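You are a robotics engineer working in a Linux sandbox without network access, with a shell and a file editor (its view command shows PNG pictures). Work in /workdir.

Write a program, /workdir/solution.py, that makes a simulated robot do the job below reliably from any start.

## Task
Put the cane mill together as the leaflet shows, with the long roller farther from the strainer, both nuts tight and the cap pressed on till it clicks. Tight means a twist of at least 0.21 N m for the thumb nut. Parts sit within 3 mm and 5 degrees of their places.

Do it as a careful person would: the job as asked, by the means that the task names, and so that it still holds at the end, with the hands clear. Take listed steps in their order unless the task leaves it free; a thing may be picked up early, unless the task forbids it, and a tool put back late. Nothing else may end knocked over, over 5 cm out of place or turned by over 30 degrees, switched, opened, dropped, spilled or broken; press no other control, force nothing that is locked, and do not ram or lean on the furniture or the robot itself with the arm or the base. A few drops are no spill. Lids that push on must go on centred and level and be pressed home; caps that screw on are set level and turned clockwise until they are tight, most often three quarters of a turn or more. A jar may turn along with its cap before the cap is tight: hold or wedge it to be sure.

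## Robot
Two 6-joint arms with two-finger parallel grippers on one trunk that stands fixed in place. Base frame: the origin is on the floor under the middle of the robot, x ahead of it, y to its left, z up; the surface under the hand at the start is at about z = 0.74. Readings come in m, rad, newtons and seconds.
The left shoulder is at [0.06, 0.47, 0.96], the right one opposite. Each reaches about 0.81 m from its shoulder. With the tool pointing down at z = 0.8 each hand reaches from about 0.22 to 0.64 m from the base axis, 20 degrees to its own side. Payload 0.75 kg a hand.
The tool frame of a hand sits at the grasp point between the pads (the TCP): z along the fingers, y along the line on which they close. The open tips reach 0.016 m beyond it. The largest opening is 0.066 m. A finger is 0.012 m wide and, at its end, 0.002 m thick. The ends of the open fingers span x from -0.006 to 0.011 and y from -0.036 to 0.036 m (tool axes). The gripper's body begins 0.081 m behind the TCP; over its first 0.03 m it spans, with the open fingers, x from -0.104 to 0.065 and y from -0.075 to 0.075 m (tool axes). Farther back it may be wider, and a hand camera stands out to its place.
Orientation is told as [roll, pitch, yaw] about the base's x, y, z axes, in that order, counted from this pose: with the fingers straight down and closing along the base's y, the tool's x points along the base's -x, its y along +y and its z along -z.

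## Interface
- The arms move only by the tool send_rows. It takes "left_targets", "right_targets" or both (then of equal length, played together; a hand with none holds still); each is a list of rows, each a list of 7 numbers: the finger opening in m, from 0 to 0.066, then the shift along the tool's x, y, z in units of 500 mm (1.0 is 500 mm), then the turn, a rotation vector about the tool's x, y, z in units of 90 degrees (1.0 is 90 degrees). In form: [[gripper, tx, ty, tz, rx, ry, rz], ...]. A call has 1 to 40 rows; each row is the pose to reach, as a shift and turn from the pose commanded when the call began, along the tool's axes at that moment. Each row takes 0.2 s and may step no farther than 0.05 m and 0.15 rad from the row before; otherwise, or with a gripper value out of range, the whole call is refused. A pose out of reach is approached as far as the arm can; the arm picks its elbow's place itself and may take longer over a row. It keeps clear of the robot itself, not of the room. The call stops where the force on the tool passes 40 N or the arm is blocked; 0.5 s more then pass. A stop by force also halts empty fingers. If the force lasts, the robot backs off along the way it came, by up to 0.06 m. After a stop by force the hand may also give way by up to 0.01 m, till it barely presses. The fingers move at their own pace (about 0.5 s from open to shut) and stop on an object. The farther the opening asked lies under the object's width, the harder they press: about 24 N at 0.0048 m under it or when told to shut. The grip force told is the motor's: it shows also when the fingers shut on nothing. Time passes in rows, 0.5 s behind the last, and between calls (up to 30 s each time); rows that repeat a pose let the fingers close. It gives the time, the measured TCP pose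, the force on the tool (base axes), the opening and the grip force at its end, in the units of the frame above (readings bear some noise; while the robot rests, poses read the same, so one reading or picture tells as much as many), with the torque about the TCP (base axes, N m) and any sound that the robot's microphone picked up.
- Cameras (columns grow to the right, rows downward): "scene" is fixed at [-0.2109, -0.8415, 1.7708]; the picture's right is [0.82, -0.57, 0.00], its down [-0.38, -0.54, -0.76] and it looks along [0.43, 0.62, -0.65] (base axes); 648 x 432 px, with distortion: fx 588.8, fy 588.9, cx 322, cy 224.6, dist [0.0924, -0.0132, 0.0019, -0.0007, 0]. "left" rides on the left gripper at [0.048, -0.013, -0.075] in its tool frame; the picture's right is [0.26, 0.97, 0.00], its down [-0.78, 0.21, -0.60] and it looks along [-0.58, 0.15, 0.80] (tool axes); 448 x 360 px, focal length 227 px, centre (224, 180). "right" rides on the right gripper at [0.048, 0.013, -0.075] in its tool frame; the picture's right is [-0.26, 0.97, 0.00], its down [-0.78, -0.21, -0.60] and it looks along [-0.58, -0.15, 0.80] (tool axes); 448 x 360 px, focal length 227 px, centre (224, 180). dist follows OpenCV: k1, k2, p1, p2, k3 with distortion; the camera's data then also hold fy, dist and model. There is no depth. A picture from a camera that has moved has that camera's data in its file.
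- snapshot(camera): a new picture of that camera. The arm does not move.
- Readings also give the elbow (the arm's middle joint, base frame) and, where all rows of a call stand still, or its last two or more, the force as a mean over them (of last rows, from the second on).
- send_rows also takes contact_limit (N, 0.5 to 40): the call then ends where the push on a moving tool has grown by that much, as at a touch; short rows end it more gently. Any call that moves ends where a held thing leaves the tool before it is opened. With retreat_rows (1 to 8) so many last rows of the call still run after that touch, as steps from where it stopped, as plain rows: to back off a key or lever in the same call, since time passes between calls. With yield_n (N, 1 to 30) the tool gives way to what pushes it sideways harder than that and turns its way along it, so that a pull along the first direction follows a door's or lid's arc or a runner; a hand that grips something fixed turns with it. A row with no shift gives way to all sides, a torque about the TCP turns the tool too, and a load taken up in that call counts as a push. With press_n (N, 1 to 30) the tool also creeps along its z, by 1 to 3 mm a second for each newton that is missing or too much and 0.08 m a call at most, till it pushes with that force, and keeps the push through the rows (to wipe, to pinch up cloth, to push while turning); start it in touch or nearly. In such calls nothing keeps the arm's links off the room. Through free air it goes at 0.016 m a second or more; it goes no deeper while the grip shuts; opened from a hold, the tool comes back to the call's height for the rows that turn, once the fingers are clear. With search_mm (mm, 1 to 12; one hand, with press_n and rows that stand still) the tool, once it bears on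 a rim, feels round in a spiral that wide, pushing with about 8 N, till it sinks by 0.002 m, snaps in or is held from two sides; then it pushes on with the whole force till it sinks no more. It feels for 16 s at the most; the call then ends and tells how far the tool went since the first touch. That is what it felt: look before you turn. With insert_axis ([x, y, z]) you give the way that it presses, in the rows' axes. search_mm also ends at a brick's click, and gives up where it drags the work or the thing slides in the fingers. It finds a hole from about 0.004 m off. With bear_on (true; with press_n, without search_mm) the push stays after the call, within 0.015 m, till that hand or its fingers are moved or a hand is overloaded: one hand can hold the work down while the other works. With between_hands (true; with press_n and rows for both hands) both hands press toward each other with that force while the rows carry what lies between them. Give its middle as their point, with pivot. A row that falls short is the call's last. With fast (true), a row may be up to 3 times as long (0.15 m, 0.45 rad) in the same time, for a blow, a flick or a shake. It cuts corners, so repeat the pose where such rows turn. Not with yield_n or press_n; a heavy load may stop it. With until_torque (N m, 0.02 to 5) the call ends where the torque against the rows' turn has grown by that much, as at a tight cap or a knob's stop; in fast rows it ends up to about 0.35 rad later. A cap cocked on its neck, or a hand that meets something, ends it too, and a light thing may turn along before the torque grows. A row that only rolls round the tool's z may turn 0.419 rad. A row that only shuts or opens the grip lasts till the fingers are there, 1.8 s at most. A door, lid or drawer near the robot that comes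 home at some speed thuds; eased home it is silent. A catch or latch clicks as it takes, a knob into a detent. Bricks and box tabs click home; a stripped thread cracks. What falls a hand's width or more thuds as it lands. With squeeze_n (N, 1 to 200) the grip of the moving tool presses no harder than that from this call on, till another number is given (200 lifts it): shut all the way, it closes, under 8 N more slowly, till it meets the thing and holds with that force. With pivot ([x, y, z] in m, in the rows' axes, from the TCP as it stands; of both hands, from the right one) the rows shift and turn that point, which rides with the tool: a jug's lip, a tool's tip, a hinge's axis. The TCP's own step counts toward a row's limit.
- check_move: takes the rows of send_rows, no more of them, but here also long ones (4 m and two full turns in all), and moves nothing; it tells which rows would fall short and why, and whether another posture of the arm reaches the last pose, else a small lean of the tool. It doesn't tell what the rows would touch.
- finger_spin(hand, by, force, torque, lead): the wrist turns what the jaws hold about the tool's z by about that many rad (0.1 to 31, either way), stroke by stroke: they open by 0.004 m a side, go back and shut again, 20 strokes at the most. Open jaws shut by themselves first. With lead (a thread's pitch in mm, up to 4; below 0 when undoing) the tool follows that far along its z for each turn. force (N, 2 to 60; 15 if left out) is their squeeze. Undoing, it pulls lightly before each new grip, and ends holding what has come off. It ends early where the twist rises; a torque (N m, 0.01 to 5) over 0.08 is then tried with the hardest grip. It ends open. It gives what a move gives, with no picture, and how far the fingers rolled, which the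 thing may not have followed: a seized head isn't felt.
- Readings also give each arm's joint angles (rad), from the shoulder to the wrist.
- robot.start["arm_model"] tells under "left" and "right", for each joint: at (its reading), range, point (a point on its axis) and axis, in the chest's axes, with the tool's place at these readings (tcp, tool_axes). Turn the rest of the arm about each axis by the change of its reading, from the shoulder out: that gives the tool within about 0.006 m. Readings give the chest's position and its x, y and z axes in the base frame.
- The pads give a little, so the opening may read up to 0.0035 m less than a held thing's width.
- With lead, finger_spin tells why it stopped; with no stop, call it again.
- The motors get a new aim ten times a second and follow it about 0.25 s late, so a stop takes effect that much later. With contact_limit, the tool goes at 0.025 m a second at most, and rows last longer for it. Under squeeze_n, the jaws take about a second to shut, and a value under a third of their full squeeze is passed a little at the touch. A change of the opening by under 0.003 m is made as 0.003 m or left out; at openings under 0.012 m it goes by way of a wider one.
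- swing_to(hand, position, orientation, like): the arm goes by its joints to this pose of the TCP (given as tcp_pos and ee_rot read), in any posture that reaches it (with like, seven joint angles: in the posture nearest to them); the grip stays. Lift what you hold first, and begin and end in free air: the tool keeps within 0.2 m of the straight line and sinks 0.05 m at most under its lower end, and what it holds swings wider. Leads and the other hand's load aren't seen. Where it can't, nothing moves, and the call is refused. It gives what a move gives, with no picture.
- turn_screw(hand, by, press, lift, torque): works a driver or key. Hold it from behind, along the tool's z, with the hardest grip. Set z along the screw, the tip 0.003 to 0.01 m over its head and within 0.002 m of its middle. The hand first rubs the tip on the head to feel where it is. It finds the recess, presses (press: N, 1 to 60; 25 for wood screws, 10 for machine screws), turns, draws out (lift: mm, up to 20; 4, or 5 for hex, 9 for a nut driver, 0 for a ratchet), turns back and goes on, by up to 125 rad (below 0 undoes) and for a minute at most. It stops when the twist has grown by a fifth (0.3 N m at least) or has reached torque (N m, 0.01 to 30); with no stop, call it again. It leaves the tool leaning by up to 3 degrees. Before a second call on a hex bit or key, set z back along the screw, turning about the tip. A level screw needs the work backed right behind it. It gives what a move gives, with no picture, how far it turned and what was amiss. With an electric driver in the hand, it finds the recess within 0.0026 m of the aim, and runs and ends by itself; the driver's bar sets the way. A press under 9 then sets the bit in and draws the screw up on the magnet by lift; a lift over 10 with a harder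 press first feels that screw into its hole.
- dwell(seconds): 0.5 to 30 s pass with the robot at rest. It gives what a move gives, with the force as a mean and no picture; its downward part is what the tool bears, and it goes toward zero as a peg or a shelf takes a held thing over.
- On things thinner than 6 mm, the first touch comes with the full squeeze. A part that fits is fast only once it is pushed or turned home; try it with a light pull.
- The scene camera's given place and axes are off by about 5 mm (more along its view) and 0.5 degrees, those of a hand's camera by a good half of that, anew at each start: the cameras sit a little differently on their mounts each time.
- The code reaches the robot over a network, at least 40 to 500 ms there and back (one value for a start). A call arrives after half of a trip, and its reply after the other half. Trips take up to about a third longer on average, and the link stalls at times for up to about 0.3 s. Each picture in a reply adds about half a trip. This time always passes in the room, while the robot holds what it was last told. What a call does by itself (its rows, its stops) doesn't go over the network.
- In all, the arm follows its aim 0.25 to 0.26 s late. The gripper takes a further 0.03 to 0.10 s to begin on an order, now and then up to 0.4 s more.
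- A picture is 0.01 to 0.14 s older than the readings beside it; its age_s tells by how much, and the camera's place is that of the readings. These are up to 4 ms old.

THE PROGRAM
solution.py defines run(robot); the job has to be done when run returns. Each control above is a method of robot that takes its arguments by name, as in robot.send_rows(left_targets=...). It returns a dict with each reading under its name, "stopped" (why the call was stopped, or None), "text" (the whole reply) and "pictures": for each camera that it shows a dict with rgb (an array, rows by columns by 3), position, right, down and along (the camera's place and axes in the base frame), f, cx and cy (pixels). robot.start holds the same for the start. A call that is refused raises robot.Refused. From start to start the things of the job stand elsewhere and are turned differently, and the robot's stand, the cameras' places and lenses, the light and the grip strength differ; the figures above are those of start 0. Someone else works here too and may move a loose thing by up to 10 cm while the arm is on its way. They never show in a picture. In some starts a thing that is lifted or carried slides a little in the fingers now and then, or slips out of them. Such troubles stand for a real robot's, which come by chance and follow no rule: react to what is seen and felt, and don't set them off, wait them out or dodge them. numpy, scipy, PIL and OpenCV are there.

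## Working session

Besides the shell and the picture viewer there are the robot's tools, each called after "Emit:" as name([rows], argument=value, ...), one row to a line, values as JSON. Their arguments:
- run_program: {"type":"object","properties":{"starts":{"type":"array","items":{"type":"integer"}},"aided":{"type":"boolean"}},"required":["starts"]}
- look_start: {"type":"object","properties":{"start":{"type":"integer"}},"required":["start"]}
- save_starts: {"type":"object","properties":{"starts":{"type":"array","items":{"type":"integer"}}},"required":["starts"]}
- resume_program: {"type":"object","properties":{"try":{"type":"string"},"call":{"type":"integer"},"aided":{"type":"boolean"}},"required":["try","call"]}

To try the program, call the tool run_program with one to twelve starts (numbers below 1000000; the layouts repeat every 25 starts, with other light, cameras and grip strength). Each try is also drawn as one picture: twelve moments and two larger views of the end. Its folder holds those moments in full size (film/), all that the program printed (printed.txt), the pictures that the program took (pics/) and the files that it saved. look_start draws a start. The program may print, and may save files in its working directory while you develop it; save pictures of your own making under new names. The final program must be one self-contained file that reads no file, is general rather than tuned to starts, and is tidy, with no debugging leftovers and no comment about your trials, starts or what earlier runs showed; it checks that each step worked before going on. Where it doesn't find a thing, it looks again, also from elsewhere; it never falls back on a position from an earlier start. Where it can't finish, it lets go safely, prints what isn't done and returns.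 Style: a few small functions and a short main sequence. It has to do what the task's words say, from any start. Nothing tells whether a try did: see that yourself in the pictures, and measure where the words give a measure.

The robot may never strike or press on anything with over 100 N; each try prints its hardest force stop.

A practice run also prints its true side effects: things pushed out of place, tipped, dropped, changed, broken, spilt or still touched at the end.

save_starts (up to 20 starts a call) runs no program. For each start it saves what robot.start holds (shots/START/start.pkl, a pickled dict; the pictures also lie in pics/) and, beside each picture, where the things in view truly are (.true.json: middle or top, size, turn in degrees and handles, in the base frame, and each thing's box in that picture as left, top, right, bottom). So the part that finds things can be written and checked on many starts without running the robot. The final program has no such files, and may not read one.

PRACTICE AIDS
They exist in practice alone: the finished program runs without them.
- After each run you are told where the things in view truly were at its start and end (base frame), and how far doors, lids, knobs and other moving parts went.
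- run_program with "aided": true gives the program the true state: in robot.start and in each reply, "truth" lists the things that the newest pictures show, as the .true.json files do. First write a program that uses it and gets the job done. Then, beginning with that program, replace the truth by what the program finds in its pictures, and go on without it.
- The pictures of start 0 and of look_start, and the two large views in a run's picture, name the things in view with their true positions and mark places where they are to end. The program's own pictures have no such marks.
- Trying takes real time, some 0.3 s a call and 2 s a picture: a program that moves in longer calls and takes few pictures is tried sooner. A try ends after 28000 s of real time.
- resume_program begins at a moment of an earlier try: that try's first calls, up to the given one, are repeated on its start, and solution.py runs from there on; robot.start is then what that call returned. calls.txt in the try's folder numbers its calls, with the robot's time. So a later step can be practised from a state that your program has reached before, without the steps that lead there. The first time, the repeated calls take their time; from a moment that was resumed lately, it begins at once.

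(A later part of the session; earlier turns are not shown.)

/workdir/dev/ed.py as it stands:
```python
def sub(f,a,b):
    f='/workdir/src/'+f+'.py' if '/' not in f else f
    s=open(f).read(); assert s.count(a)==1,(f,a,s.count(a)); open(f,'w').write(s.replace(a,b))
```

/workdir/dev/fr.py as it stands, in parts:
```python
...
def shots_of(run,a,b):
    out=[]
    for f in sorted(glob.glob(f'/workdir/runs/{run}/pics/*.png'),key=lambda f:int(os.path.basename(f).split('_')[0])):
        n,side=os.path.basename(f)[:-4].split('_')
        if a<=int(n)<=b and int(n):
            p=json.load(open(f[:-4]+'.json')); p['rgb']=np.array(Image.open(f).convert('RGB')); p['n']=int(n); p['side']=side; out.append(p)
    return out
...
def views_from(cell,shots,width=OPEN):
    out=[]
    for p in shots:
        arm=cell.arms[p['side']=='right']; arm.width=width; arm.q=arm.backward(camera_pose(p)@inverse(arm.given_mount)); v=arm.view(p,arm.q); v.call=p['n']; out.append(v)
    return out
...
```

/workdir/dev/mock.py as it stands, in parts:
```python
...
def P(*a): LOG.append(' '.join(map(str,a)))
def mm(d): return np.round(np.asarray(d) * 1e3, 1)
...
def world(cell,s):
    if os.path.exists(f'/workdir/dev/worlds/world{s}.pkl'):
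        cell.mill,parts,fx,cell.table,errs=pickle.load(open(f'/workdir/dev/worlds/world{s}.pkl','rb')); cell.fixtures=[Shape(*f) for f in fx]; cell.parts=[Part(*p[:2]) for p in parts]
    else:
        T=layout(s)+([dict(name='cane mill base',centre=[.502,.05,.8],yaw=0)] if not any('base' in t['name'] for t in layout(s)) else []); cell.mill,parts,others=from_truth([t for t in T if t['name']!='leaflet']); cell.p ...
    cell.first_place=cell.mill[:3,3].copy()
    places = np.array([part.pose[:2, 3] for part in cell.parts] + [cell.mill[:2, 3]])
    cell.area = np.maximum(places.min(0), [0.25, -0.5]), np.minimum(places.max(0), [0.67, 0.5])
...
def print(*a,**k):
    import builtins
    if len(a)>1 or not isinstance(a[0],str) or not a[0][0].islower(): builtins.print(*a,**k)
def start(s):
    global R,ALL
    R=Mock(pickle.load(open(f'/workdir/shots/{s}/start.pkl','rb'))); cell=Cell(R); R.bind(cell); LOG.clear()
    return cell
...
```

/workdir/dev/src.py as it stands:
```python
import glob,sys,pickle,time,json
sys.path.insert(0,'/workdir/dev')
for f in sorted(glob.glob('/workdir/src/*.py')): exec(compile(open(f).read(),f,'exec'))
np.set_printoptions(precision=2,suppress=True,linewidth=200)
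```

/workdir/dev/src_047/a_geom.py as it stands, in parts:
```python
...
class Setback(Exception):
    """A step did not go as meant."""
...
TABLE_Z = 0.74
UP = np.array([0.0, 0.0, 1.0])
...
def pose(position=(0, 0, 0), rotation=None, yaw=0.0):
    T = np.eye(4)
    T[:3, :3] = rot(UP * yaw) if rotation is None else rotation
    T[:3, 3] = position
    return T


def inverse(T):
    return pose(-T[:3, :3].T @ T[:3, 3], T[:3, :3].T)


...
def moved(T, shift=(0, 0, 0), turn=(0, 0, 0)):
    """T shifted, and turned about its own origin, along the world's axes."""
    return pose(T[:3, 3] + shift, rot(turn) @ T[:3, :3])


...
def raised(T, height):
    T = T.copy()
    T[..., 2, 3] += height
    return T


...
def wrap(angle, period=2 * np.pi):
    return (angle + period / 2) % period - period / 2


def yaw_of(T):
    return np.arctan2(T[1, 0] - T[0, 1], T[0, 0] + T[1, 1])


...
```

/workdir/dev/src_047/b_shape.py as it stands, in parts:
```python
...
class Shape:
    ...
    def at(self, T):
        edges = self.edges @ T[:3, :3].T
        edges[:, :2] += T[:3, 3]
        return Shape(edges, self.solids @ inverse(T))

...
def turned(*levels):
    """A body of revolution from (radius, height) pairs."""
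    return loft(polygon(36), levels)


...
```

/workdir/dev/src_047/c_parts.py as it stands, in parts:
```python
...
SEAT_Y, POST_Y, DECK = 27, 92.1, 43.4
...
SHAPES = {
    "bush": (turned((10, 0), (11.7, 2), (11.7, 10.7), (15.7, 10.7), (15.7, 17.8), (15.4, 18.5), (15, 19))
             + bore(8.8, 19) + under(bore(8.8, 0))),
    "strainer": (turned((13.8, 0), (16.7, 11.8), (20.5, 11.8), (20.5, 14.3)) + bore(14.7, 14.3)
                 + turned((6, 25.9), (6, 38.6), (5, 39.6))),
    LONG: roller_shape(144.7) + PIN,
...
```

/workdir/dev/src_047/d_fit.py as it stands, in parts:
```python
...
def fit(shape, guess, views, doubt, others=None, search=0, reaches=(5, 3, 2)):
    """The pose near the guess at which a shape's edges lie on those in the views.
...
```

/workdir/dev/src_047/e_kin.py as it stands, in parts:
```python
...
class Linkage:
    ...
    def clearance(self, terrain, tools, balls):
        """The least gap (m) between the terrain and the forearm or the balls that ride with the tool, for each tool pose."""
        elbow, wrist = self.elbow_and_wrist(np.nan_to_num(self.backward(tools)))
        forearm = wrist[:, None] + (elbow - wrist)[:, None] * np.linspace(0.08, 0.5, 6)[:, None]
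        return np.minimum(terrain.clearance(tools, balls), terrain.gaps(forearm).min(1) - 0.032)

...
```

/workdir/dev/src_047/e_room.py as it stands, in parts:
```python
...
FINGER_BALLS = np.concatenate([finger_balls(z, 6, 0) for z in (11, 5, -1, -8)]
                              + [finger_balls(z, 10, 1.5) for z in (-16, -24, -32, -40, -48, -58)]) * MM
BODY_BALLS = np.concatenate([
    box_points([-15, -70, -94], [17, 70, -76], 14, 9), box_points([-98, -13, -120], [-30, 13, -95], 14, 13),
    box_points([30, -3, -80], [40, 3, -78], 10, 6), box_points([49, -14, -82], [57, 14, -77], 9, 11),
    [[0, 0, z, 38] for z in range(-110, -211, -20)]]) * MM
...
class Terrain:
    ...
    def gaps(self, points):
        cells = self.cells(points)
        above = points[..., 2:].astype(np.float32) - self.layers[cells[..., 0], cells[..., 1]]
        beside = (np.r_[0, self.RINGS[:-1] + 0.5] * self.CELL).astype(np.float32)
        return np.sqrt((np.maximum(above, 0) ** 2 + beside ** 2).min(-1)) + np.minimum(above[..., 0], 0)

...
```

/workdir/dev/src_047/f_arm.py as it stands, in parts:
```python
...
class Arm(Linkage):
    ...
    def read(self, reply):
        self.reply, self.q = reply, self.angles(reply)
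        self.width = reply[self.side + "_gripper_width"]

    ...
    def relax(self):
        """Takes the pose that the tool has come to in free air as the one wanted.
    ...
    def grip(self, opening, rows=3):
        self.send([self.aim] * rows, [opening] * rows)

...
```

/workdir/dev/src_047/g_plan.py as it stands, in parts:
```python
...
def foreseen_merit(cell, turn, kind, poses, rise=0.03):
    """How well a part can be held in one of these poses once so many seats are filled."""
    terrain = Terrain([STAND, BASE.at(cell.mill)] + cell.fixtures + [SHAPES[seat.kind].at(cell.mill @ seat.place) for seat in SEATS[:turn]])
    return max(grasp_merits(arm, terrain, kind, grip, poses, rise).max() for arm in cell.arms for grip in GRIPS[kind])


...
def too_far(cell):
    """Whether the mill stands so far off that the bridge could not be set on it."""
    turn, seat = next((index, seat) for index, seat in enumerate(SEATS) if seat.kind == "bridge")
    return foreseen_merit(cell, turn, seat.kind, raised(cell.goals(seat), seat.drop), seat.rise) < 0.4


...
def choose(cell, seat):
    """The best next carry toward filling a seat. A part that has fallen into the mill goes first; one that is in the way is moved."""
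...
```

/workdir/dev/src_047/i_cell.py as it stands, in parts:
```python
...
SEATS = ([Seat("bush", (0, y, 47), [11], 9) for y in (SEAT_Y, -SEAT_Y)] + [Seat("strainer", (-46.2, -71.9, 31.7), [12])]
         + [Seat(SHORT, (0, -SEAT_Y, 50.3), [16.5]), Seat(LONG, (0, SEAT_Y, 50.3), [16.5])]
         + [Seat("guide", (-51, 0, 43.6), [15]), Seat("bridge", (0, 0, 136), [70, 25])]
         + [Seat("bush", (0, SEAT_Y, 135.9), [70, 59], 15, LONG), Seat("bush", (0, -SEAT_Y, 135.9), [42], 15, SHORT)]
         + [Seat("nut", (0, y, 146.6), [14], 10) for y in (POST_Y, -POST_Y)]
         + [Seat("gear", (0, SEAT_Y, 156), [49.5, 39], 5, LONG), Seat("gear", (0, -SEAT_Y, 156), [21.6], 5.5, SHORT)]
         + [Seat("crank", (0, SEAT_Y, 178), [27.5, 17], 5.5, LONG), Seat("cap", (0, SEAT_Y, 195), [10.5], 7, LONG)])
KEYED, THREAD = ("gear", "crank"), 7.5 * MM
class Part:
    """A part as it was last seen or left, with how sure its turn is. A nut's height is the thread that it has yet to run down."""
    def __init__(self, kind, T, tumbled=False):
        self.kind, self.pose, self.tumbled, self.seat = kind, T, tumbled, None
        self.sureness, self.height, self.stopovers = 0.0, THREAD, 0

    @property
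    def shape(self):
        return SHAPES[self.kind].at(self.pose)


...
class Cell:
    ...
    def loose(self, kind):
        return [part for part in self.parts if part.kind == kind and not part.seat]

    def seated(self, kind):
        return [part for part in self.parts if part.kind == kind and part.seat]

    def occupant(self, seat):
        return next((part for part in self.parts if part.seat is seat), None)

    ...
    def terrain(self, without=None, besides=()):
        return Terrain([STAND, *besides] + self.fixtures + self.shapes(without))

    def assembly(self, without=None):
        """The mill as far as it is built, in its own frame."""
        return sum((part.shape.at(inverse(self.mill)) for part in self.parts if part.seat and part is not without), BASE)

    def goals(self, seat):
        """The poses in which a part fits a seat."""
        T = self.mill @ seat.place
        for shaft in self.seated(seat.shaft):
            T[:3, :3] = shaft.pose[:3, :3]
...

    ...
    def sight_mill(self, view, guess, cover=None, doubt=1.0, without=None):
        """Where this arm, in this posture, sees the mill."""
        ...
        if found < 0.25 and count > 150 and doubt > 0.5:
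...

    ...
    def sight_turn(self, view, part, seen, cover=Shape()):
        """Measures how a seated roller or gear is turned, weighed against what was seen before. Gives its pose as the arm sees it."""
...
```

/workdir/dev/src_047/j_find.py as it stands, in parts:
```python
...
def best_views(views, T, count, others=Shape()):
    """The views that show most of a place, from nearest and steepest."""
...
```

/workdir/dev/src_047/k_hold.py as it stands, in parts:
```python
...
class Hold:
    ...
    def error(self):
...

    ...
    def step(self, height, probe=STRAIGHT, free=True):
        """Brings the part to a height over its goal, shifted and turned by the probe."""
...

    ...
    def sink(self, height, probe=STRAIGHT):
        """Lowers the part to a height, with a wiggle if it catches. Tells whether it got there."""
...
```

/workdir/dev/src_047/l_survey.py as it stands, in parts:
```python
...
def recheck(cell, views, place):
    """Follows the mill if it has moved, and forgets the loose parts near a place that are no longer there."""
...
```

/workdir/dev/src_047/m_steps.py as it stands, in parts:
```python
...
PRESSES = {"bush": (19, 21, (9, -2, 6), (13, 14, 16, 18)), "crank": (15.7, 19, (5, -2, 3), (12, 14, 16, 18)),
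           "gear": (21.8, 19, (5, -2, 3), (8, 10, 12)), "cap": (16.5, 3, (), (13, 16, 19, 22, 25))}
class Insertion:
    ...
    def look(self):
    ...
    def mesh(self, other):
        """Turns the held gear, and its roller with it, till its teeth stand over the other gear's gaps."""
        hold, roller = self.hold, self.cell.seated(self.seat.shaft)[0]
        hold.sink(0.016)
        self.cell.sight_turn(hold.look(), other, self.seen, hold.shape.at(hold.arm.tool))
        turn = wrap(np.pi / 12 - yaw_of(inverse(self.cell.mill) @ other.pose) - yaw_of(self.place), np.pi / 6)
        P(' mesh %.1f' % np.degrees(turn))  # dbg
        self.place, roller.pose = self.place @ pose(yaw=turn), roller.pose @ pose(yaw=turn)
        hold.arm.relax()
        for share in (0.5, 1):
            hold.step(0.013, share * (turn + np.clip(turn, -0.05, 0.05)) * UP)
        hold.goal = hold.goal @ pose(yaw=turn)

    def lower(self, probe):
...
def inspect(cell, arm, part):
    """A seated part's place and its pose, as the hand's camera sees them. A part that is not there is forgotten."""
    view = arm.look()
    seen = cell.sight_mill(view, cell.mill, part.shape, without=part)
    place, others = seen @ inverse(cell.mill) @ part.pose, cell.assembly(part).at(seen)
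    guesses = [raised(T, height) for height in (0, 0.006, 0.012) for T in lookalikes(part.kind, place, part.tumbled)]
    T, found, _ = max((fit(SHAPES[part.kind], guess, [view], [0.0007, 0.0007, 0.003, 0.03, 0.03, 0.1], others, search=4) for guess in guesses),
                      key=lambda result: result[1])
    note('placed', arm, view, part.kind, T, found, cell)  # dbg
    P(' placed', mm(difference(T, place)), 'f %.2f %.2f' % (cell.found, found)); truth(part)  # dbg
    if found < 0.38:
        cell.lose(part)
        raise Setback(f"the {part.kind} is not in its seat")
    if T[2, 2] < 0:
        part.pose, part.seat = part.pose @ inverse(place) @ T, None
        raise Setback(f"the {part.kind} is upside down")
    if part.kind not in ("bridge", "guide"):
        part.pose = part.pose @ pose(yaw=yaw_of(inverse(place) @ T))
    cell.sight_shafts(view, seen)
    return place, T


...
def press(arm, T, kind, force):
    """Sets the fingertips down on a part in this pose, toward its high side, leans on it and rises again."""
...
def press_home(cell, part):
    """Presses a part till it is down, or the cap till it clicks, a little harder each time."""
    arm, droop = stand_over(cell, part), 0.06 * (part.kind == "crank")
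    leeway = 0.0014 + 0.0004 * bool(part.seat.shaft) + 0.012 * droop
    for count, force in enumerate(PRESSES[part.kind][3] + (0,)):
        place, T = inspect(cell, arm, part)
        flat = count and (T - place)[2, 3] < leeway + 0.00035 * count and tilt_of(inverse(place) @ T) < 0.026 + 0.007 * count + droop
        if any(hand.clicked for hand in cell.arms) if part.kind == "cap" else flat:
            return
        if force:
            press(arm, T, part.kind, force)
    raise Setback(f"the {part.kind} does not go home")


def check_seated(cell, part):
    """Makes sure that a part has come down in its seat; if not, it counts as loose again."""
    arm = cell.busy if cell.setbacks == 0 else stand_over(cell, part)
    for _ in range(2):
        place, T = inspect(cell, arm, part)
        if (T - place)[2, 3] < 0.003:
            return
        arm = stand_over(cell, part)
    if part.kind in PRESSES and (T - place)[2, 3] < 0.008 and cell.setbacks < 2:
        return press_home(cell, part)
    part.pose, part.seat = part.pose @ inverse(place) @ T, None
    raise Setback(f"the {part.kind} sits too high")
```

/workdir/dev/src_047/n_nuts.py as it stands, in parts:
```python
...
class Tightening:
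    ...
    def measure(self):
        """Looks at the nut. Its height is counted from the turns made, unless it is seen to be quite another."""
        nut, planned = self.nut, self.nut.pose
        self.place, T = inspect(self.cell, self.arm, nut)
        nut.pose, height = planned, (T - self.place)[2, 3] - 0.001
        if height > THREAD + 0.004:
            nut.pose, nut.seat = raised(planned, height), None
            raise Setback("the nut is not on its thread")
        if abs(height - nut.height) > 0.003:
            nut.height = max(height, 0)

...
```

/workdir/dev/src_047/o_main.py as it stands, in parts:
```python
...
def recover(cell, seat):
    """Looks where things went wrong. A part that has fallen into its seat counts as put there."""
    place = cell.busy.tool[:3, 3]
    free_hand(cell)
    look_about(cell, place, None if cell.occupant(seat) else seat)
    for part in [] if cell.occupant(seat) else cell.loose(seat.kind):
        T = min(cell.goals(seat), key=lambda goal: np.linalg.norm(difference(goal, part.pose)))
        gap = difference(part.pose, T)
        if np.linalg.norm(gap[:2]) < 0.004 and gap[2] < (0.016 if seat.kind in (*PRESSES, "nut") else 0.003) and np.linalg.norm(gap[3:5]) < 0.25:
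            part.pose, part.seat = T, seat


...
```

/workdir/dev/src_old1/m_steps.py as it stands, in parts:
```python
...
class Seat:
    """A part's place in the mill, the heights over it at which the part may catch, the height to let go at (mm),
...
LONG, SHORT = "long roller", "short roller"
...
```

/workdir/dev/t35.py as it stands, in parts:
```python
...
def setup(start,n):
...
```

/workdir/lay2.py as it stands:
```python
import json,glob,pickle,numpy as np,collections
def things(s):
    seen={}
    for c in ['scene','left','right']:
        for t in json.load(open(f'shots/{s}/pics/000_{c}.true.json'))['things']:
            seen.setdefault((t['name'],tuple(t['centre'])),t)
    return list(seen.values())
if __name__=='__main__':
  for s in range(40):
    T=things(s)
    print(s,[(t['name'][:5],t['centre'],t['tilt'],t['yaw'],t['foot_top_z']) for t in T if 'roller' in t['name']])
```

View /workdir/v/a.png

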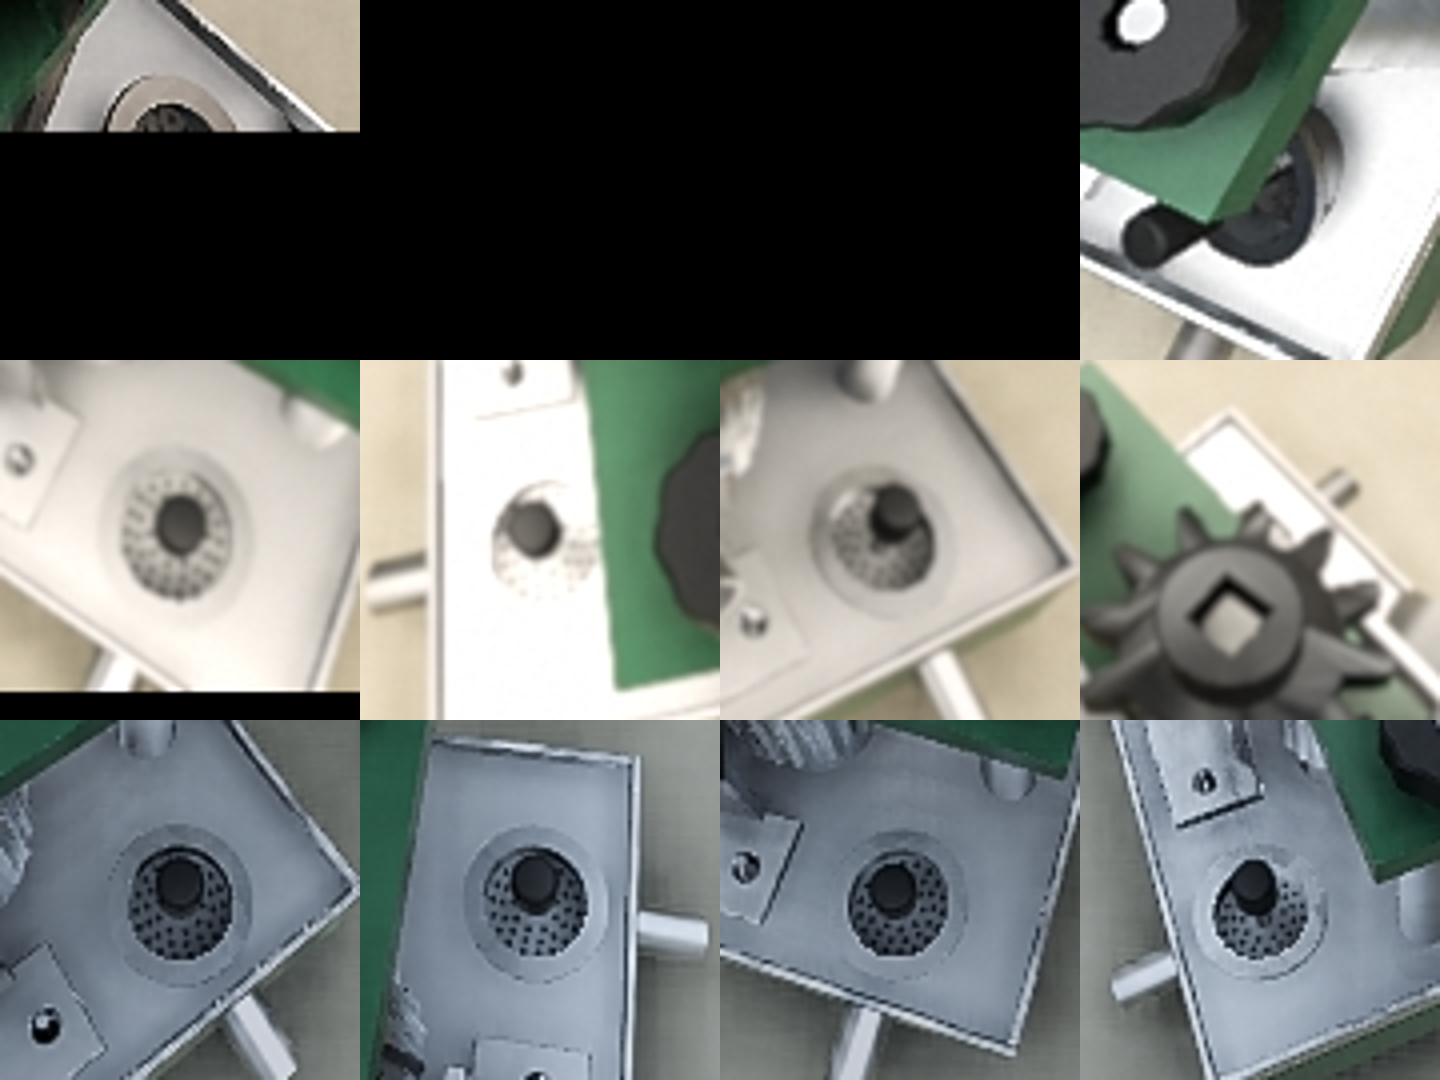

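```bash
cd /workdir && python - <<'E'
import sys; sys.path.insert(0,'dev')
from ed import sub
# gear mesh
sub('m_steps','''        """Turns the held gear, and its roller with it, till its teeth stand over the other gear's gaps."""
        hold, roller = self.hold, self.cell.seated(self.seat.shaft)[0]
        hold.sink(0.016)
        self.cell.sight_turn(hold.look(), other, self.seen, hold.shape.at(hold.arm.tool))
        turn = wrap(np.pi / 12 - yaw_of(inverse(self.cell.mill) @ other.pose) - yaw_of(self.place), np.pi / 6)
        P(' mesh %.1f' % np.degrees(turn))  # dbg
        self.place, roller.pose = self.place @ pose(yaw=turn), roller.pose @ pose(yaw=turn)
        hold.arm.relax()
        for share in (0.5, 1):
            hold.step(0.013, share * (turn + np.clip(turn, -0.05, 0.05)) * UP)
        hold.goal = hold.goal @ pose(yaw=turn)
''','''        """Turns the held gear, and its roller with it, till its teeth go down into the other gear's gaps."""
        hold, roller = self.hold, self.cell.seated(self.seat.shaft)[0]
        hold.sink(0.016)
        hold.arm.relax()
        for miss in np.radians([0, 0, -3, 3, -6, 6]):
            self.cell.sight_turn(hold.look(), other, self.seen, hold.shape.at(hold.arm.tool))
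            turn = wrap(np.pi / 12 + miss - yaw_of(inverse(self.cell.mill) @ other.pose) - yaw_of(self.place), np.pi / 6)
            P(' mesh %.1f' % np.degrees(turn))  # dbg
            self.place, roller.pose = self.place @ pose(yaw=turn), roller.pose @ pose(yaw=turn)
            for share in (0.5, 1):
                hold.step(0.013, share * (turn + np.clip(turn, -0.05, 0.05)) * UP)
            hold.goal = hold.goal @ pose(yaw=turn)
            hold.step(0.0125)
            if hold.sink(self.seat.drop) or hold.error[2] < self.seat.drop + 0.001:
                return
            hold.arm.wanted = hold.arm.q
            hold.step(0.013)
''')
sub('i_cell','Seat("gear", (0, -SEAT_Y, 156), [21.6], 5.5, SHORT)','Seat("gear", (0, -SEAT_Y, 156), [21.6], 4.5, SHORT)')
sub('i_cell','''        self.sureness, self.height, self.stopovers = 0.0, THREAD, 0

    @property
    def shape(self):
        return SHAPES[self.kind].at(self.pose)
''','''        self.sureness, self.height, self.stopovers, self.amiss = 0.0, THREAD, 0, False

    @property
    def shape(self):
        return SHAPES[self.kind].at(self.pose)

    def unseat(self, offset, trouble):
        """Counts a part that is this far off its place as loose again, to be set in anew."""
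        self.pose, self.seat, self.amiss = self.pose @ offset, None, True
        raise Setback(f"the {self.kind} {trouble}")
''')
sub('m_steps','''        part.pose, part.seat = part.pose @ inverse(place) @ T, None
        raise Setback(f"the {part.kind} is upside down")
''','''        part.unseat(inverse(place) @ T, "is upside down")
''')
sub('m_steps','''    if part.kind in PRESSES and (T - place)[2, 3] < 0.008 and cell.setbacks < 2:
        return press_home(cell, part)
    part.pose, part.seat = part.pose @ inverse(place) @ T, None
    raise Setback(f"the {part.kind} sits too high")
''','''    if part.kind in PRESSES and (T - place)[2, 3] < 0.008:
        return press_home(cell, part)
    part.unseat(inverse(place) @ T, "sits too high")
''')
sub('m_steps','''            press(arm, T, part.kind, force)
    raise Setback(f"the {part.kind} does not go home")
''','''            press(arm, T, part.kind, force)
    if part.kind != "cap" and (T - place)[2, 3] > 0.0045 and (part.kind == "gear" or cell.setbacks >= 1):
        part.unseat(inverse(place) @ T, "sticks too high")
    raise Setback(f"the {part.kind} does not go home")
''')
sub('n_nuts','''            nut.pose, nut.seat = raised(planned, height), None
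            raise Setback("the nut is not on its thread")
''','''            nut.unseat(pose(height * UP), "is not on its thread")
''')
sub('o_main','''    for part in [] if cell.occupant(seat) else cell.loose(seat.kind):
''','''    for part in [part for part in cell.loose(seat.kind) if not (part.amiss or cell.occupant(seat))]:
''')
E
grep -n "part.pose @ pose(yaw=yaw_of(inverse(place)" -B2 -A3 src/m_steps.py; cat dev/mock.py | sed -n 46,120p; cat dev/layouts.py | head -30
```

```text
128-        part.unseat(inverse(place) @ T, "is upside down")
129-    if part.kind not in ("bridge", "guide"):
130:        part.pose = part.pose @ pose(yaw=yaw_of(inverse(place) @ T))
131-    cell.sight_shafts(view, seen)
132-    return place, T
133-
        return {'pictures':{camera:{**s.start['pictures'][camera],'position':C[:3,3],'right':C[:3,0],'down':C[:3,1],'along':C[:3,2]}}}
    terrain=None; pressing=False
def fit(shape,guess,views,doubt,*a,**k): return guess,.8,300
def lookalikes(kind,T,tumbled=False): return [T]
def find_mount(arm,p): arm.mount=arm.given_mount.copy()
_carry,_travel,_inspect,_press,_secure=carry,Cell.travel,inspect,press,secure
def carry(cell,plan): R.width=plan.grip.width; _carry(cell,plan)
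_draw=draw_nearer
def draw_nearer(cell): R.width=.017; _draw(cell)
def secure(cell,part): R.width=.03; _secure(cell,part)
def travel(self,arm,T,terrain,load=None,**k):
    R.terrain,R.load=terrain,load
    try: _travel(self,arm,T,terrain,load,**k)
    finally: R.terrain=None
Cell.travel=travel
Cell.sight_turn=lambda self,view,part,seen,cover=None: seen@inverse(self.mill)@part.pose
def inspect(cell,arm,part):
    place,T=_inspect(cell,arm,part)
    if part.kind=='bush' and not hasattr(part,'seen'): part.seen=1; T=raised(T,.003)
    return place,raised(T,part.height) if part.kind=='nut' else T
def press(*a): R.pressing=True; _press(*a); R.pressing=False
def identify(cell,views,seat=None,around=None):
    cell.parts+=[p for p in ALL if p not in cell.parts]
def world(cell,s):
    if os.path.exists(f'/workdir/dev/worlds/world{s}.pkl'):
        cell.mill,parts,fx,cell.table,errs=pickle.load(open(f'/workdir/dev/worlds/world{s}.pkl','rb')); cell.fixtures=[Shape(*f) for f in fx]; cell.parts=[Part(*p[:2]) for p in parts]
    else:
        T=layout(s)+([dict(name='cane mill base',centre=[.502,.05,.8],yaw=0)] if not any('base' in t['name'] for t in layout(s)) else []); cell.mill,parts,others=from_truth([t for t in T if t['name']!='leaflet']); cell.parts=[Part(k,T) for k,T,_ in parts]; cell.fixtures=others+[LEAFLET.at(pose([*(np.array(t['centre'][:2])-[.096,0]),TABLE_Z])) for t in T if t['name']=='leaflet']
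    cell.first_place=cell.mill[:3,3].copy()
    places = np.array([part.pose[:2, 3] for part in cell.parts] + [cell.mill[:2, 3]])
    cell.area = np.maximum(places.min(0), [0.25, -0.5]), np.minimum(places.max(0), [0.67, 0.5])
MOST_SETBACKS=1
def print(*a,**k):
    import builtins
    if len(a)>1 or not isinstance(a[0],str) or not a[0][0].islower(): builtins.print(*a,**k)
def start(s):
    global R,ALL
    R=Mock(pickle.load(open(f'/workdir/shots/{s}/start.pkl','rb'))); cell=Cell(R); R.bind(cell); LOG.clear()
    return cell
if __name__=='__main__':
  for s in map(int,[a for a in sys.argv[1:] if a[0]!='-']):
    cell=start(s); t0=time.process_time(); out=[]
    try:
        for arm in cell.arms: look_round(cell,arm)
        world(cell,s); ALL=list(cell.parts); m=cell.mill; cell.mill=None
        n=[len(look_closely(cell,arm,apply(m,.05*UP),MILL_VIEWS)) for arm in cell.arms[::-1]]; cell.mill=m
        out.append(f'survey {R.t:.0f}s views {n} missing {cell.missing()}')
        for seat in SEATS:
            if not cell.loose(seat.kind): P('none'); continue
            if not fill(cell,seat):
                out.append('FAILED '+seat.kind); p=cell.loose(seat.kind)[0]; p.pose,p.seat=cell.goals(seat)[0],seat; cell.hold=None
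                for a in cell.arms: a.burden=0
        withdraw(cell)
    except Exception: out.append(traceback.format_exc()[-900:])
    open(f'/tmp/mock{s}.txt','w').write('\n'.join(LOG))
    print('##',s,*out,'sim %.0f calls %d pics %d cpu %.0f MB %d'%(R.t,R.calls,R.pics,time.process_time()-t0,resource.getrusage(0).ru_maxrss//1024))
    last=''; told=set()
    for l in LOG:
        if l.startswith('====='): last=l[6:]; told=set()
        if l[:8] in told: continue
        told.add(l[:8])
        if l.startswith(('!!','SETBACK')) or (l.startswith('=====') and ('RELAY' in l or 'DRAG' in l or float(l.split('score ')[1][:4])<.4 or '-v' in sys.argv)): print('  ',l[:150] if l[0]=='=' else l[:60]+' @'+last[:20])
    sys.stdout.flush()
import sys; sys.path.insert(0,'/workdir')
from lay2 import *
def layout(s):
    T=things(s)
    import os
    for o in (25,50):
      if os.path.exists(f'/workdir/shots/{s+o}'):
        for t in things(s+o):
            if not any(u['name']==t['name'] and np.linalg.norm(np.subtract(u['centre'],t['centre']))<.01 for u in T): T.append(t)
    return T
if __name__=='__main__':
  for s in range(25):
    T=layout(s); b=[t for t in T if 'base' in t['name']]
    L=np.array([.06,.47]);R=np.array([.06,-.47])
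    d=lambda p:(np.linalg.norm(p[:2]-L),np.linalg.norm(p[:2]-R))
    far=[(t['name'].split()[-1][:5],'%.2f/%.2f'%d(np.array(t['centre']))) for t in T if min(d(np.array(t['centre'])))>.62 and 'base' not in t['name'] and 'leaf' not in t['name']]
    m=np.array(b[0]['centre'][:2])+[.018,0] if b else np.zeros(2)
    print(s,m.round(2),'L %.2f R %.2f'%d(m),len(T),far)
```

```bash
cd /workdir && python dev/layouts.py 2>/dev/null | cut -c1-40 | tr '\n' ';'; echo; cat > dev/t37.py <<'E'
import sys; sys.argv=sys.argv[:1]
exec(open('/workdir/dev/mock.py').read().split("if __name__")[0])
cell=start(19); world(cell,19)
turn, seat = next((index, seat) for index, seat in enumerate(SEATS) if seat.kind == "bridge")
m0=cell.mill.copy(); print(mm(m0[:3,3]))
bridge=cell.loose('bridge')[0]
def test(M):
    cell.mill=M; cell.parts=[bridge]
    for s in SEATS[:turn]:
        p=Part(s.kind,M@s.place); p.seat=s; cell.parts.append(p)
    f=foreseen_merit(cell, turn, seat.kind, raised(cell.goals(seat), seat.drop), seat.rise)
    try: plan=choose(cell,seat); sc='%s%.2f'%('' if plan.seat else 'R',plan.score)
    except Setback: sc='--'
    return '%.2f/%s'%(f,sc)
for x in (.52,.535,.55,.57):
    print('x',x,*['y%.2f %s'%(y,test(pose([x,y,TABLE_Z]))) for y in (-.1,-.05,0,.05,.1)])
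for k in (1,1.5,2,3): print('drag',k,test(moved(pose([.57,0,TABLE_Z]),[-.0058*k,-.005*k,0],-.058*k*UP)))
E
time python dev/t37.py
```

```text
0 [0.47 0.  ] L 0.62 R 0.62 16 [('strai';1 [0.52 0.  ] L 0.66 R 0.66 16 [('gear',;2 [0.52 0.  ] L 0.66 R 0.66 16 [('gear',;3 [ 0.52 -0.05] L 0.69 R 0.62 16 [('stra;4 [0.47 0.  ] L 0.62 R 0.62 16 [('gear',;5 [ 0.42 -0.1 ] L 0.67 R 0.52 17 [('bush;6 [0.47 0.  ] L 0.62 R 0.62 16 [('crank';7 [ 0.47 -0.05] L 0.66 R 0.59 16 [('roll;8 [0.42 0.1 ] L 0.52 R 0.67 16 [('bush',;9 [0.47 0.05] L 0.59 R 0.66 17 [('rolle';10 [0.47 0.05] L 0.59 R 0.66 16 [('cap',;11 [ 0.52 -0.1 ] L 0.73 R 0.59 17 [('rol;12 [0.42 0.  ] L 0.59 R 0.59 17 [('guide;13 [ 0.47 -0.05] L 0.66 R 0.59 16 [('bus;14 [0.52 0.  ] L 0.66 R 0.66 17 [];15 [ 0.47 -0.05] L 0.66 R 0.59 16 [('bus;16 [0.42 0.2 ] L 0.45 R 0.76 16 [('gear';17 [0.42 0.  ] L 0.59 R 0.59 17 [('rolle;18 [ 0.47 -0.1 ] L 0.70 R 0.55 16 [('str;19 [0.57 0.  ] L 0.69 R 0.69 16 [('gear';20 [0.52 0.05] L 0.62 R 0.69 17 [('guide;21 [ 0.52 -0.05] L 0.69 R 0.62 16 [];22 [0.52 0.05] L 0.62 R 0.69 16 [('gear';23 [ 0.47 -0.05] L 0.66 R 0.59 16 [('rol;24 [ 0.52 -0.05] L 0.69 R 0.62 16 [('str;
[568.5  -5.  740. ]
x 0.52 y-0.10 1.00/R0.87 y-0.05 1.00/R0.82 y0.00 1.00/1.03 y0.05 1.00/-- y0.10 1.00/--
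x 0.535 y-0.10 1.00/R0.86 y-0.05 1.00/R0.80 y0.00 0.83/0.39 y0.05 1.00/-- y0.10 1.00/--
x 0.55 y-0.10 1.00/R0.81 y-0.05 1.00/R0.75 y0.00 0.43/-- y0.05 1.00/-- y0.10 1.00/--
x 0.57 y-0.10 1.00/R0.75 y-0.05 0.69/-- y0.00 -0.85/-- y0.05 0.68/-- y0.10 1.00/--
drag 1 0.35/--
drag 1.5 0.64/--
drag 2 0.84/R0.25
drag 3 0.99/R0.75
real	7m56.275s
user	7m42.625s
sys	0m0.425s
```

```bash
cd /workdir && python - <<'E'
import sys; sys.path.insert(0,'dev')
from ed import sub
sub('g_plan','''raised(cell.goals(seat), seat.drop), seat.rise) < 0.4''','''raised(cell.goals(seat), seat.drop), seat.rise) < 0.92''')
sub('o_main','cell.first_place) < 0.022 and too_far(cell)','cell.first_place) < 0.025 and too_far(cell)')
sub('g_plan','''        merit[near] = np.minimum(merit[near], (arm.clearance(terrain, tools[near], gripper_balls(opening)) + 0.002) / 0.011)
''','''        body = arm.clearance(terrain, tools[near], BODY_BALLS)
        least = np.minimum(body, terrain.clearance(tools[near], finger_pair(opening)))
        merit[near] = np.min([merit[near], (least + 0.002) / 0.011, 0.45 + body / 0.035], 0)
''')
sub('e_room','''def gripper_balls(opening):
    """Balls (x, y, z, radius) that cover the gripper but for the very tips."""
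    finger = FINGER_BALLS + [0, opening / 2, 0, 0]
    return np.r_[finger, finger * [1, -1, 1, 1], BODY_BALLS]
''','''def finger_pair(opening):
    finger = FINGER_BALLS + [0, opening / 2, 0, 0]
    return np.r_[finger, finger * [1, -1, 1, 1]]


def gripper_balls(opening):
    """Balls (x, y, z, radius) that cover the gripper but for the very tips."""
    return np.r_[finger_pair(opening), BODY_BALLS]
''')
E
cat > dev/t38.py <<'E'
import sys; sys.argv=sys.argv[:1]
exec(open('/workdir/dev/mock.py').read().split("if __name__")[0])
cell=start(19); world(cell,19)
turn, seat = next((index, seat) for index, seat in enumerate(SEATS) if seat.kind == "bridge")
cell.fixtures=[]
for x,y in ((.42,-.1),(.42,0),(.42,.2),(.47,0),(.47,-.1),(.52,0),(.523,0),(.527,0),(.52,.05),(.52,-.1),(.57,.05),(.57,.1)):
    cell.mill=pose([x,y,TABLE_Z]); print(x,y,'%.2f'%foreseen_merit(cell, turn, seat.kind, raised(cell.goals(seat), seat.drop), seat.rise),end='; ')
E
time python dev/t38.py; grep -h "STOPPED" runs/04[2-5]_*/dbg.txt | grep -v "held thing" | sed 's/\[.*//; s/stopped in row [0-9]* (\(left\|right\) hand)//' | cut -d' ' -f3-12 | sort | uniq -c | sort -rn | head -20
```

```text
0.42 -0.1 1.00; 0.42 0 1.00; 0.42 0.2 1.00; 0.47 0 1.00; 0.47 -0.1 1.00; 0.52 0 0.74; 0.523 0 0.74; 0.527 0 0.74; 0.52 0.05 0.82; 0.52 -0.1 1.00; 0.57 0.05 0.68; 0.57 0.1 0.82;      61 : the torque grew by the amount asked; the commanded
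     18 the arm fell short 
     11 : the arm was blocked; the commanded pose is now
     10 : the force on the tool passed its limit at
real	0m2.122s
user	0m1.533s
sys	0m0.148s
```

```bash
cd /workdir && cp dev/src_047/e_room.py src/e_room.py && python - <<'E'
import sys; sys.path.insert(0,'dev')
from ed import sub
sub('g_plan','''        body = arm.clearance(terrain, tools[near], BODY_BALLS)
        least = np.minimum(body, terrain.clearance(tools[near], finger_pair(opening)))
        merit[near] = np.min([merit[near], (least + 0.002) / 0.011, 0.45 + body / 0.035], 0)
''','''        merit[near] = np.minimum(merit[near], (arm.clearance(terrain, tools[near], gripper_balls(opening)) + 0.002) / 0.011)
''')
sub('g_plan','''Plan = collections.namedtuple(''','''def mark_down_cramped(terrain, tools, merit):
    """Lowers the merit of grasps at which the gripper's body has little room: it may catch under the bridge as it rises."""
    if np.any(good := merit > 0.35):
        merit[good] = np.minimum(merit[good], 0.2 + terrain.clearance(tools[good], BODY_BALLS) / 0.028)


Plan = collections.namedtuple(''')
sub('g_plan','''            worth = found[side].max(0)''','''            if self.cell.seated("bridge") and not (side and self.seat):
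                mark_down_cramped(self.terrain, sides[side][0][:, None] @ grip.tools, found[side])
            worth = found[side].max(0)''')
import glob,re
for f in sorted(glob.glob('/workdir/runs/04[2-5]_*/dbg.txt')):
    L=open(f).read().split('\n'); last='';prev=''
    for l in L:
        if '=====' in l: last=re.sub(r'from.*tilts','',l)[:70]
        if 'STOPPED' in l and ('force' in l[:120] or 'blocked' in l[:120]): print(f.split('/')[-2],l.split()[0],'F' if 'force' in l[:120] else 'B','|',last,'|',re.sub(r'\s+',' ',prev)[:50])
        if 'STOPPED' not in l and 'TRUTH' not in l: prev=l
E
```

```text
042_start103 221 B | 210 ===== long roller left seat score 0.99 w 15.6  [47, 47] t 509.4 | 219 travel risk 2.1 14 5
043_start120 456 F | 407 ===== bush right seat score 1.05 w 31.5  [53, 53] t 1047.8 | 455 leant [ 0.9 0.4 -0.3] [-1.5 -0.1 -9.7]
044_start125 349 B | 214 ===== long roller left seat score 1.09 w 15.6  [20, 20] t 513.5 | 348 travel risk 233.1 52 3
044_start125 350 B | 214 ===== long roller left seat score 1.09 w 15.6  [20, 20] t 513.5 | 349 travel risk 234.7 52 1
044_start125 351 B | 214 ===== long roller left seat score 1.09 w 15.6  [20, 20] t 513.5 | 350 travel risk 253.2 52 1
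044_start125 352 B | 214 ===== long roller left seat score 1.09 w 15.6  [20, 20] t 513.5 | 351 travel risk 261.1 52 1
044_start125 353 F | 214 ===== long roller left seat score 1.09 w 15.6  [20, 20] t 513.5 | 352 travel risk 262.3 52 1
044_start125 354 B | 214 ===== long roller left seat score 1.09 w 15.6  [20, 20] t 513.5 | 353 travel risk 272.9 51 3
044_start125 355 F | 214 ===== long roller left seat score 1.09 w 15.6  [20, 20] t 513.5 | 354 travel risk 273.0 52 1
044_start125 356 F | 214 ===== long roller left seat score 1.09 w 15.6  [20, 20] t 513.5 | 355 travel risk 263.3 52 1
044_start128 216 B | 205 ===== long roller left seat score 1.01 w 15.6  [47, 47] t 560.2 | 214 travel risk 1.1 16 5
044_start128 218 B | 205 ===== long roller left seat score 1.01 w 15.6  [47, 47] t 560.2 | 216 travel risk 3.2 7 5
044_start134 255 B | 243 ===== long roller left seat score 0.71 w 15.6  [41, 41] t 672.8 | 253 travel risk 1.3 20 3
044_start136 222 B | 209 ===== short roller right RELAY score 0.74 w 15.6  [53, 53] t 559.2 | 220 travel risk 0.9 30 3
044_start138 142 F | 111 ===== bush left seat score 1.41 w 31.5  [35, 35] t 234.9 | 137 placed [ -0. 0.4 6.1 -12.4 -3.6 -12.3] f 0.69 
045_start168 398 F | 380 ===== long roller left RELAY score 0.87 w 47.5  [4, 80] t 1011.4 | 397 travel risk 84.0 54 8
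045_start168 399 B | 380 ===== long roller left RELAY score 0.87 w 47.5  [4, 80] t 1011.4 | 398 travel risk 63.9 50 8
045_start168 400 F | 380 ===== long roller left RELAY score 0.87 w 47.5  [4, 80] t 1011.4 | 399 travel risk 63.3 46 8
045_start168 401 F | 380 ===== long roller left RELAY score 0.87 w 47.5  [4, 80] t 1011.4 | 400 travel risk 62.7 43 8
045_start168 402 F | 380 ===== long roller left RELAY score 0.87 w 47.5  [4, 80] t 1011.4 | 401 travel risk 61.9 40 8
045_start168 403 F | 380 ===== long roller left RELAY score 0.87 w 47.5  [4, 80] t 1011.4 | 402 travel risk 61.7 39 8
```

```bash
cd /workdir && cat > dev/t39.py <<'E'
exec(open('/workdir/dev/t35.py').read().split('for run,start')[0])
KNOB=turned((6, 25.9), (6, 38.6), (5, 39.6))
for run,start,n,groups in (('048_start212',212,13,[(754,763)]),('048_start213',213,13,[(805,819),(882,897)]),('046_start207',207,11,[(714,722)])):
    cell=setup(start,n); part=cell.parts[2]
    for a,b in groups:
        V=views_from(cell,shots_of(run,a,b)); recheck(cell,V,cell.mill[:3,3])
        for v in best_views(V,part.pose,3,cell.assembly(part).at(cell.mill))[::-1]:
            seen=cell.sight_mill(v,cell.mill,part.shape,without=part); out=[]
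            for sh in ([0,0,0],[.008,0,0],[0,.008,0],[-.015,0,0]):
                place=moved(seen@part.seat.place,sh)
                T,f,c=fit(KNOB,place,[v],[.001,.001,.001,.01,.01,.01],cell.assembly(part).at(seen),search=2,reaches=(2,2)); out.append('%.2f/%d'%(f,c))
            print(start,v.call,*out)
E
python dev/t39.py; sed -n 44,49p src/c_parts.py | cut -c1-200; grep -n "SHAFT_ENDS\|^PIN\|^HANDLE" src/c_parts.py | cut -c1-200
```

```text
 recheck mill [ -4.8  -3.4   0.4  -2.4   1.4 -41.6] f 0.57 1514
212 763 0.00/0 0.00/0 0.00/0 0.00/0
212 760 0.00/0 0.00/0 0.00/0 0.00/0
212 757 0.85/13 0.00/0 0.00/0 0.22/43
 recheck mill [ 0.7  1.1 -1.3  1.6  1.5  4.7] f 0.40 4219
213 807 0.57/33 0.29/33 0.27/33 0.11/34
213 805 0.49/32 0.06/32 0.08/32 0.21/33
213 810 0.68/31 0.27/30 0.19/31 0.19/33
 recheck mill [ 0.8  1.6 -0.7  2.6  1.5  5.8] f 0.40 4182
213 884 0.57/32 0.31/32 0.30/32 0.08/33
213 882 0.58/32 0.09/32 0.09/32 0.21/33
213 887 0.65/29 0.13/29 0.16/30 0.14/31
 recheck mill [10.5 -4.2 -2.  -0.9  5.5 95.5] f 0.60 3279
207 718 0.64/31 0.25/30 0.46/31 0.41/32
207 720 0.61/30 0.42/30 0.25/31 0.29/31
207 716 0.67/29 0.23/29 0.13/29 0.32/30
SHAPES = {
    "bush": (turned((10, 0), (11.7, 2), (11.7, 10.7), (15.7, 10.7), (15.7, 17.8), (15.4, 18.5), (15, 19))
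             + bore(8.8, 19) + under(bore(8.8, 0))),
    "strainer": (turned((13.8, 0), (16.7, 11.8), (20.5, 11.8), (20.5, 14.3)) + bore(14.7, 14.3)
                 + turned((6, 25.9), (6, 38.6), (5, 39.6))),
    LONG: roller_shape(144.7) + PIN,
41:PIN = turned((2.5, 144.7), (2.5, 155.2))
43:HANDLE = (turned((10.7, 0), (10.7, 7.4)) + turned((7.7, 8.4), (10.7, 19), (10.7, 51), (7, 57.7))).shifted(106.7)
63:SHAFT_ENDS = {LONG: loft(square(5.1), [(1, 106.7), (1, 144.7)]) + PIN, SHORT: loft(square(5.1), [(1, 106.7), (1, 127.3)])}
```

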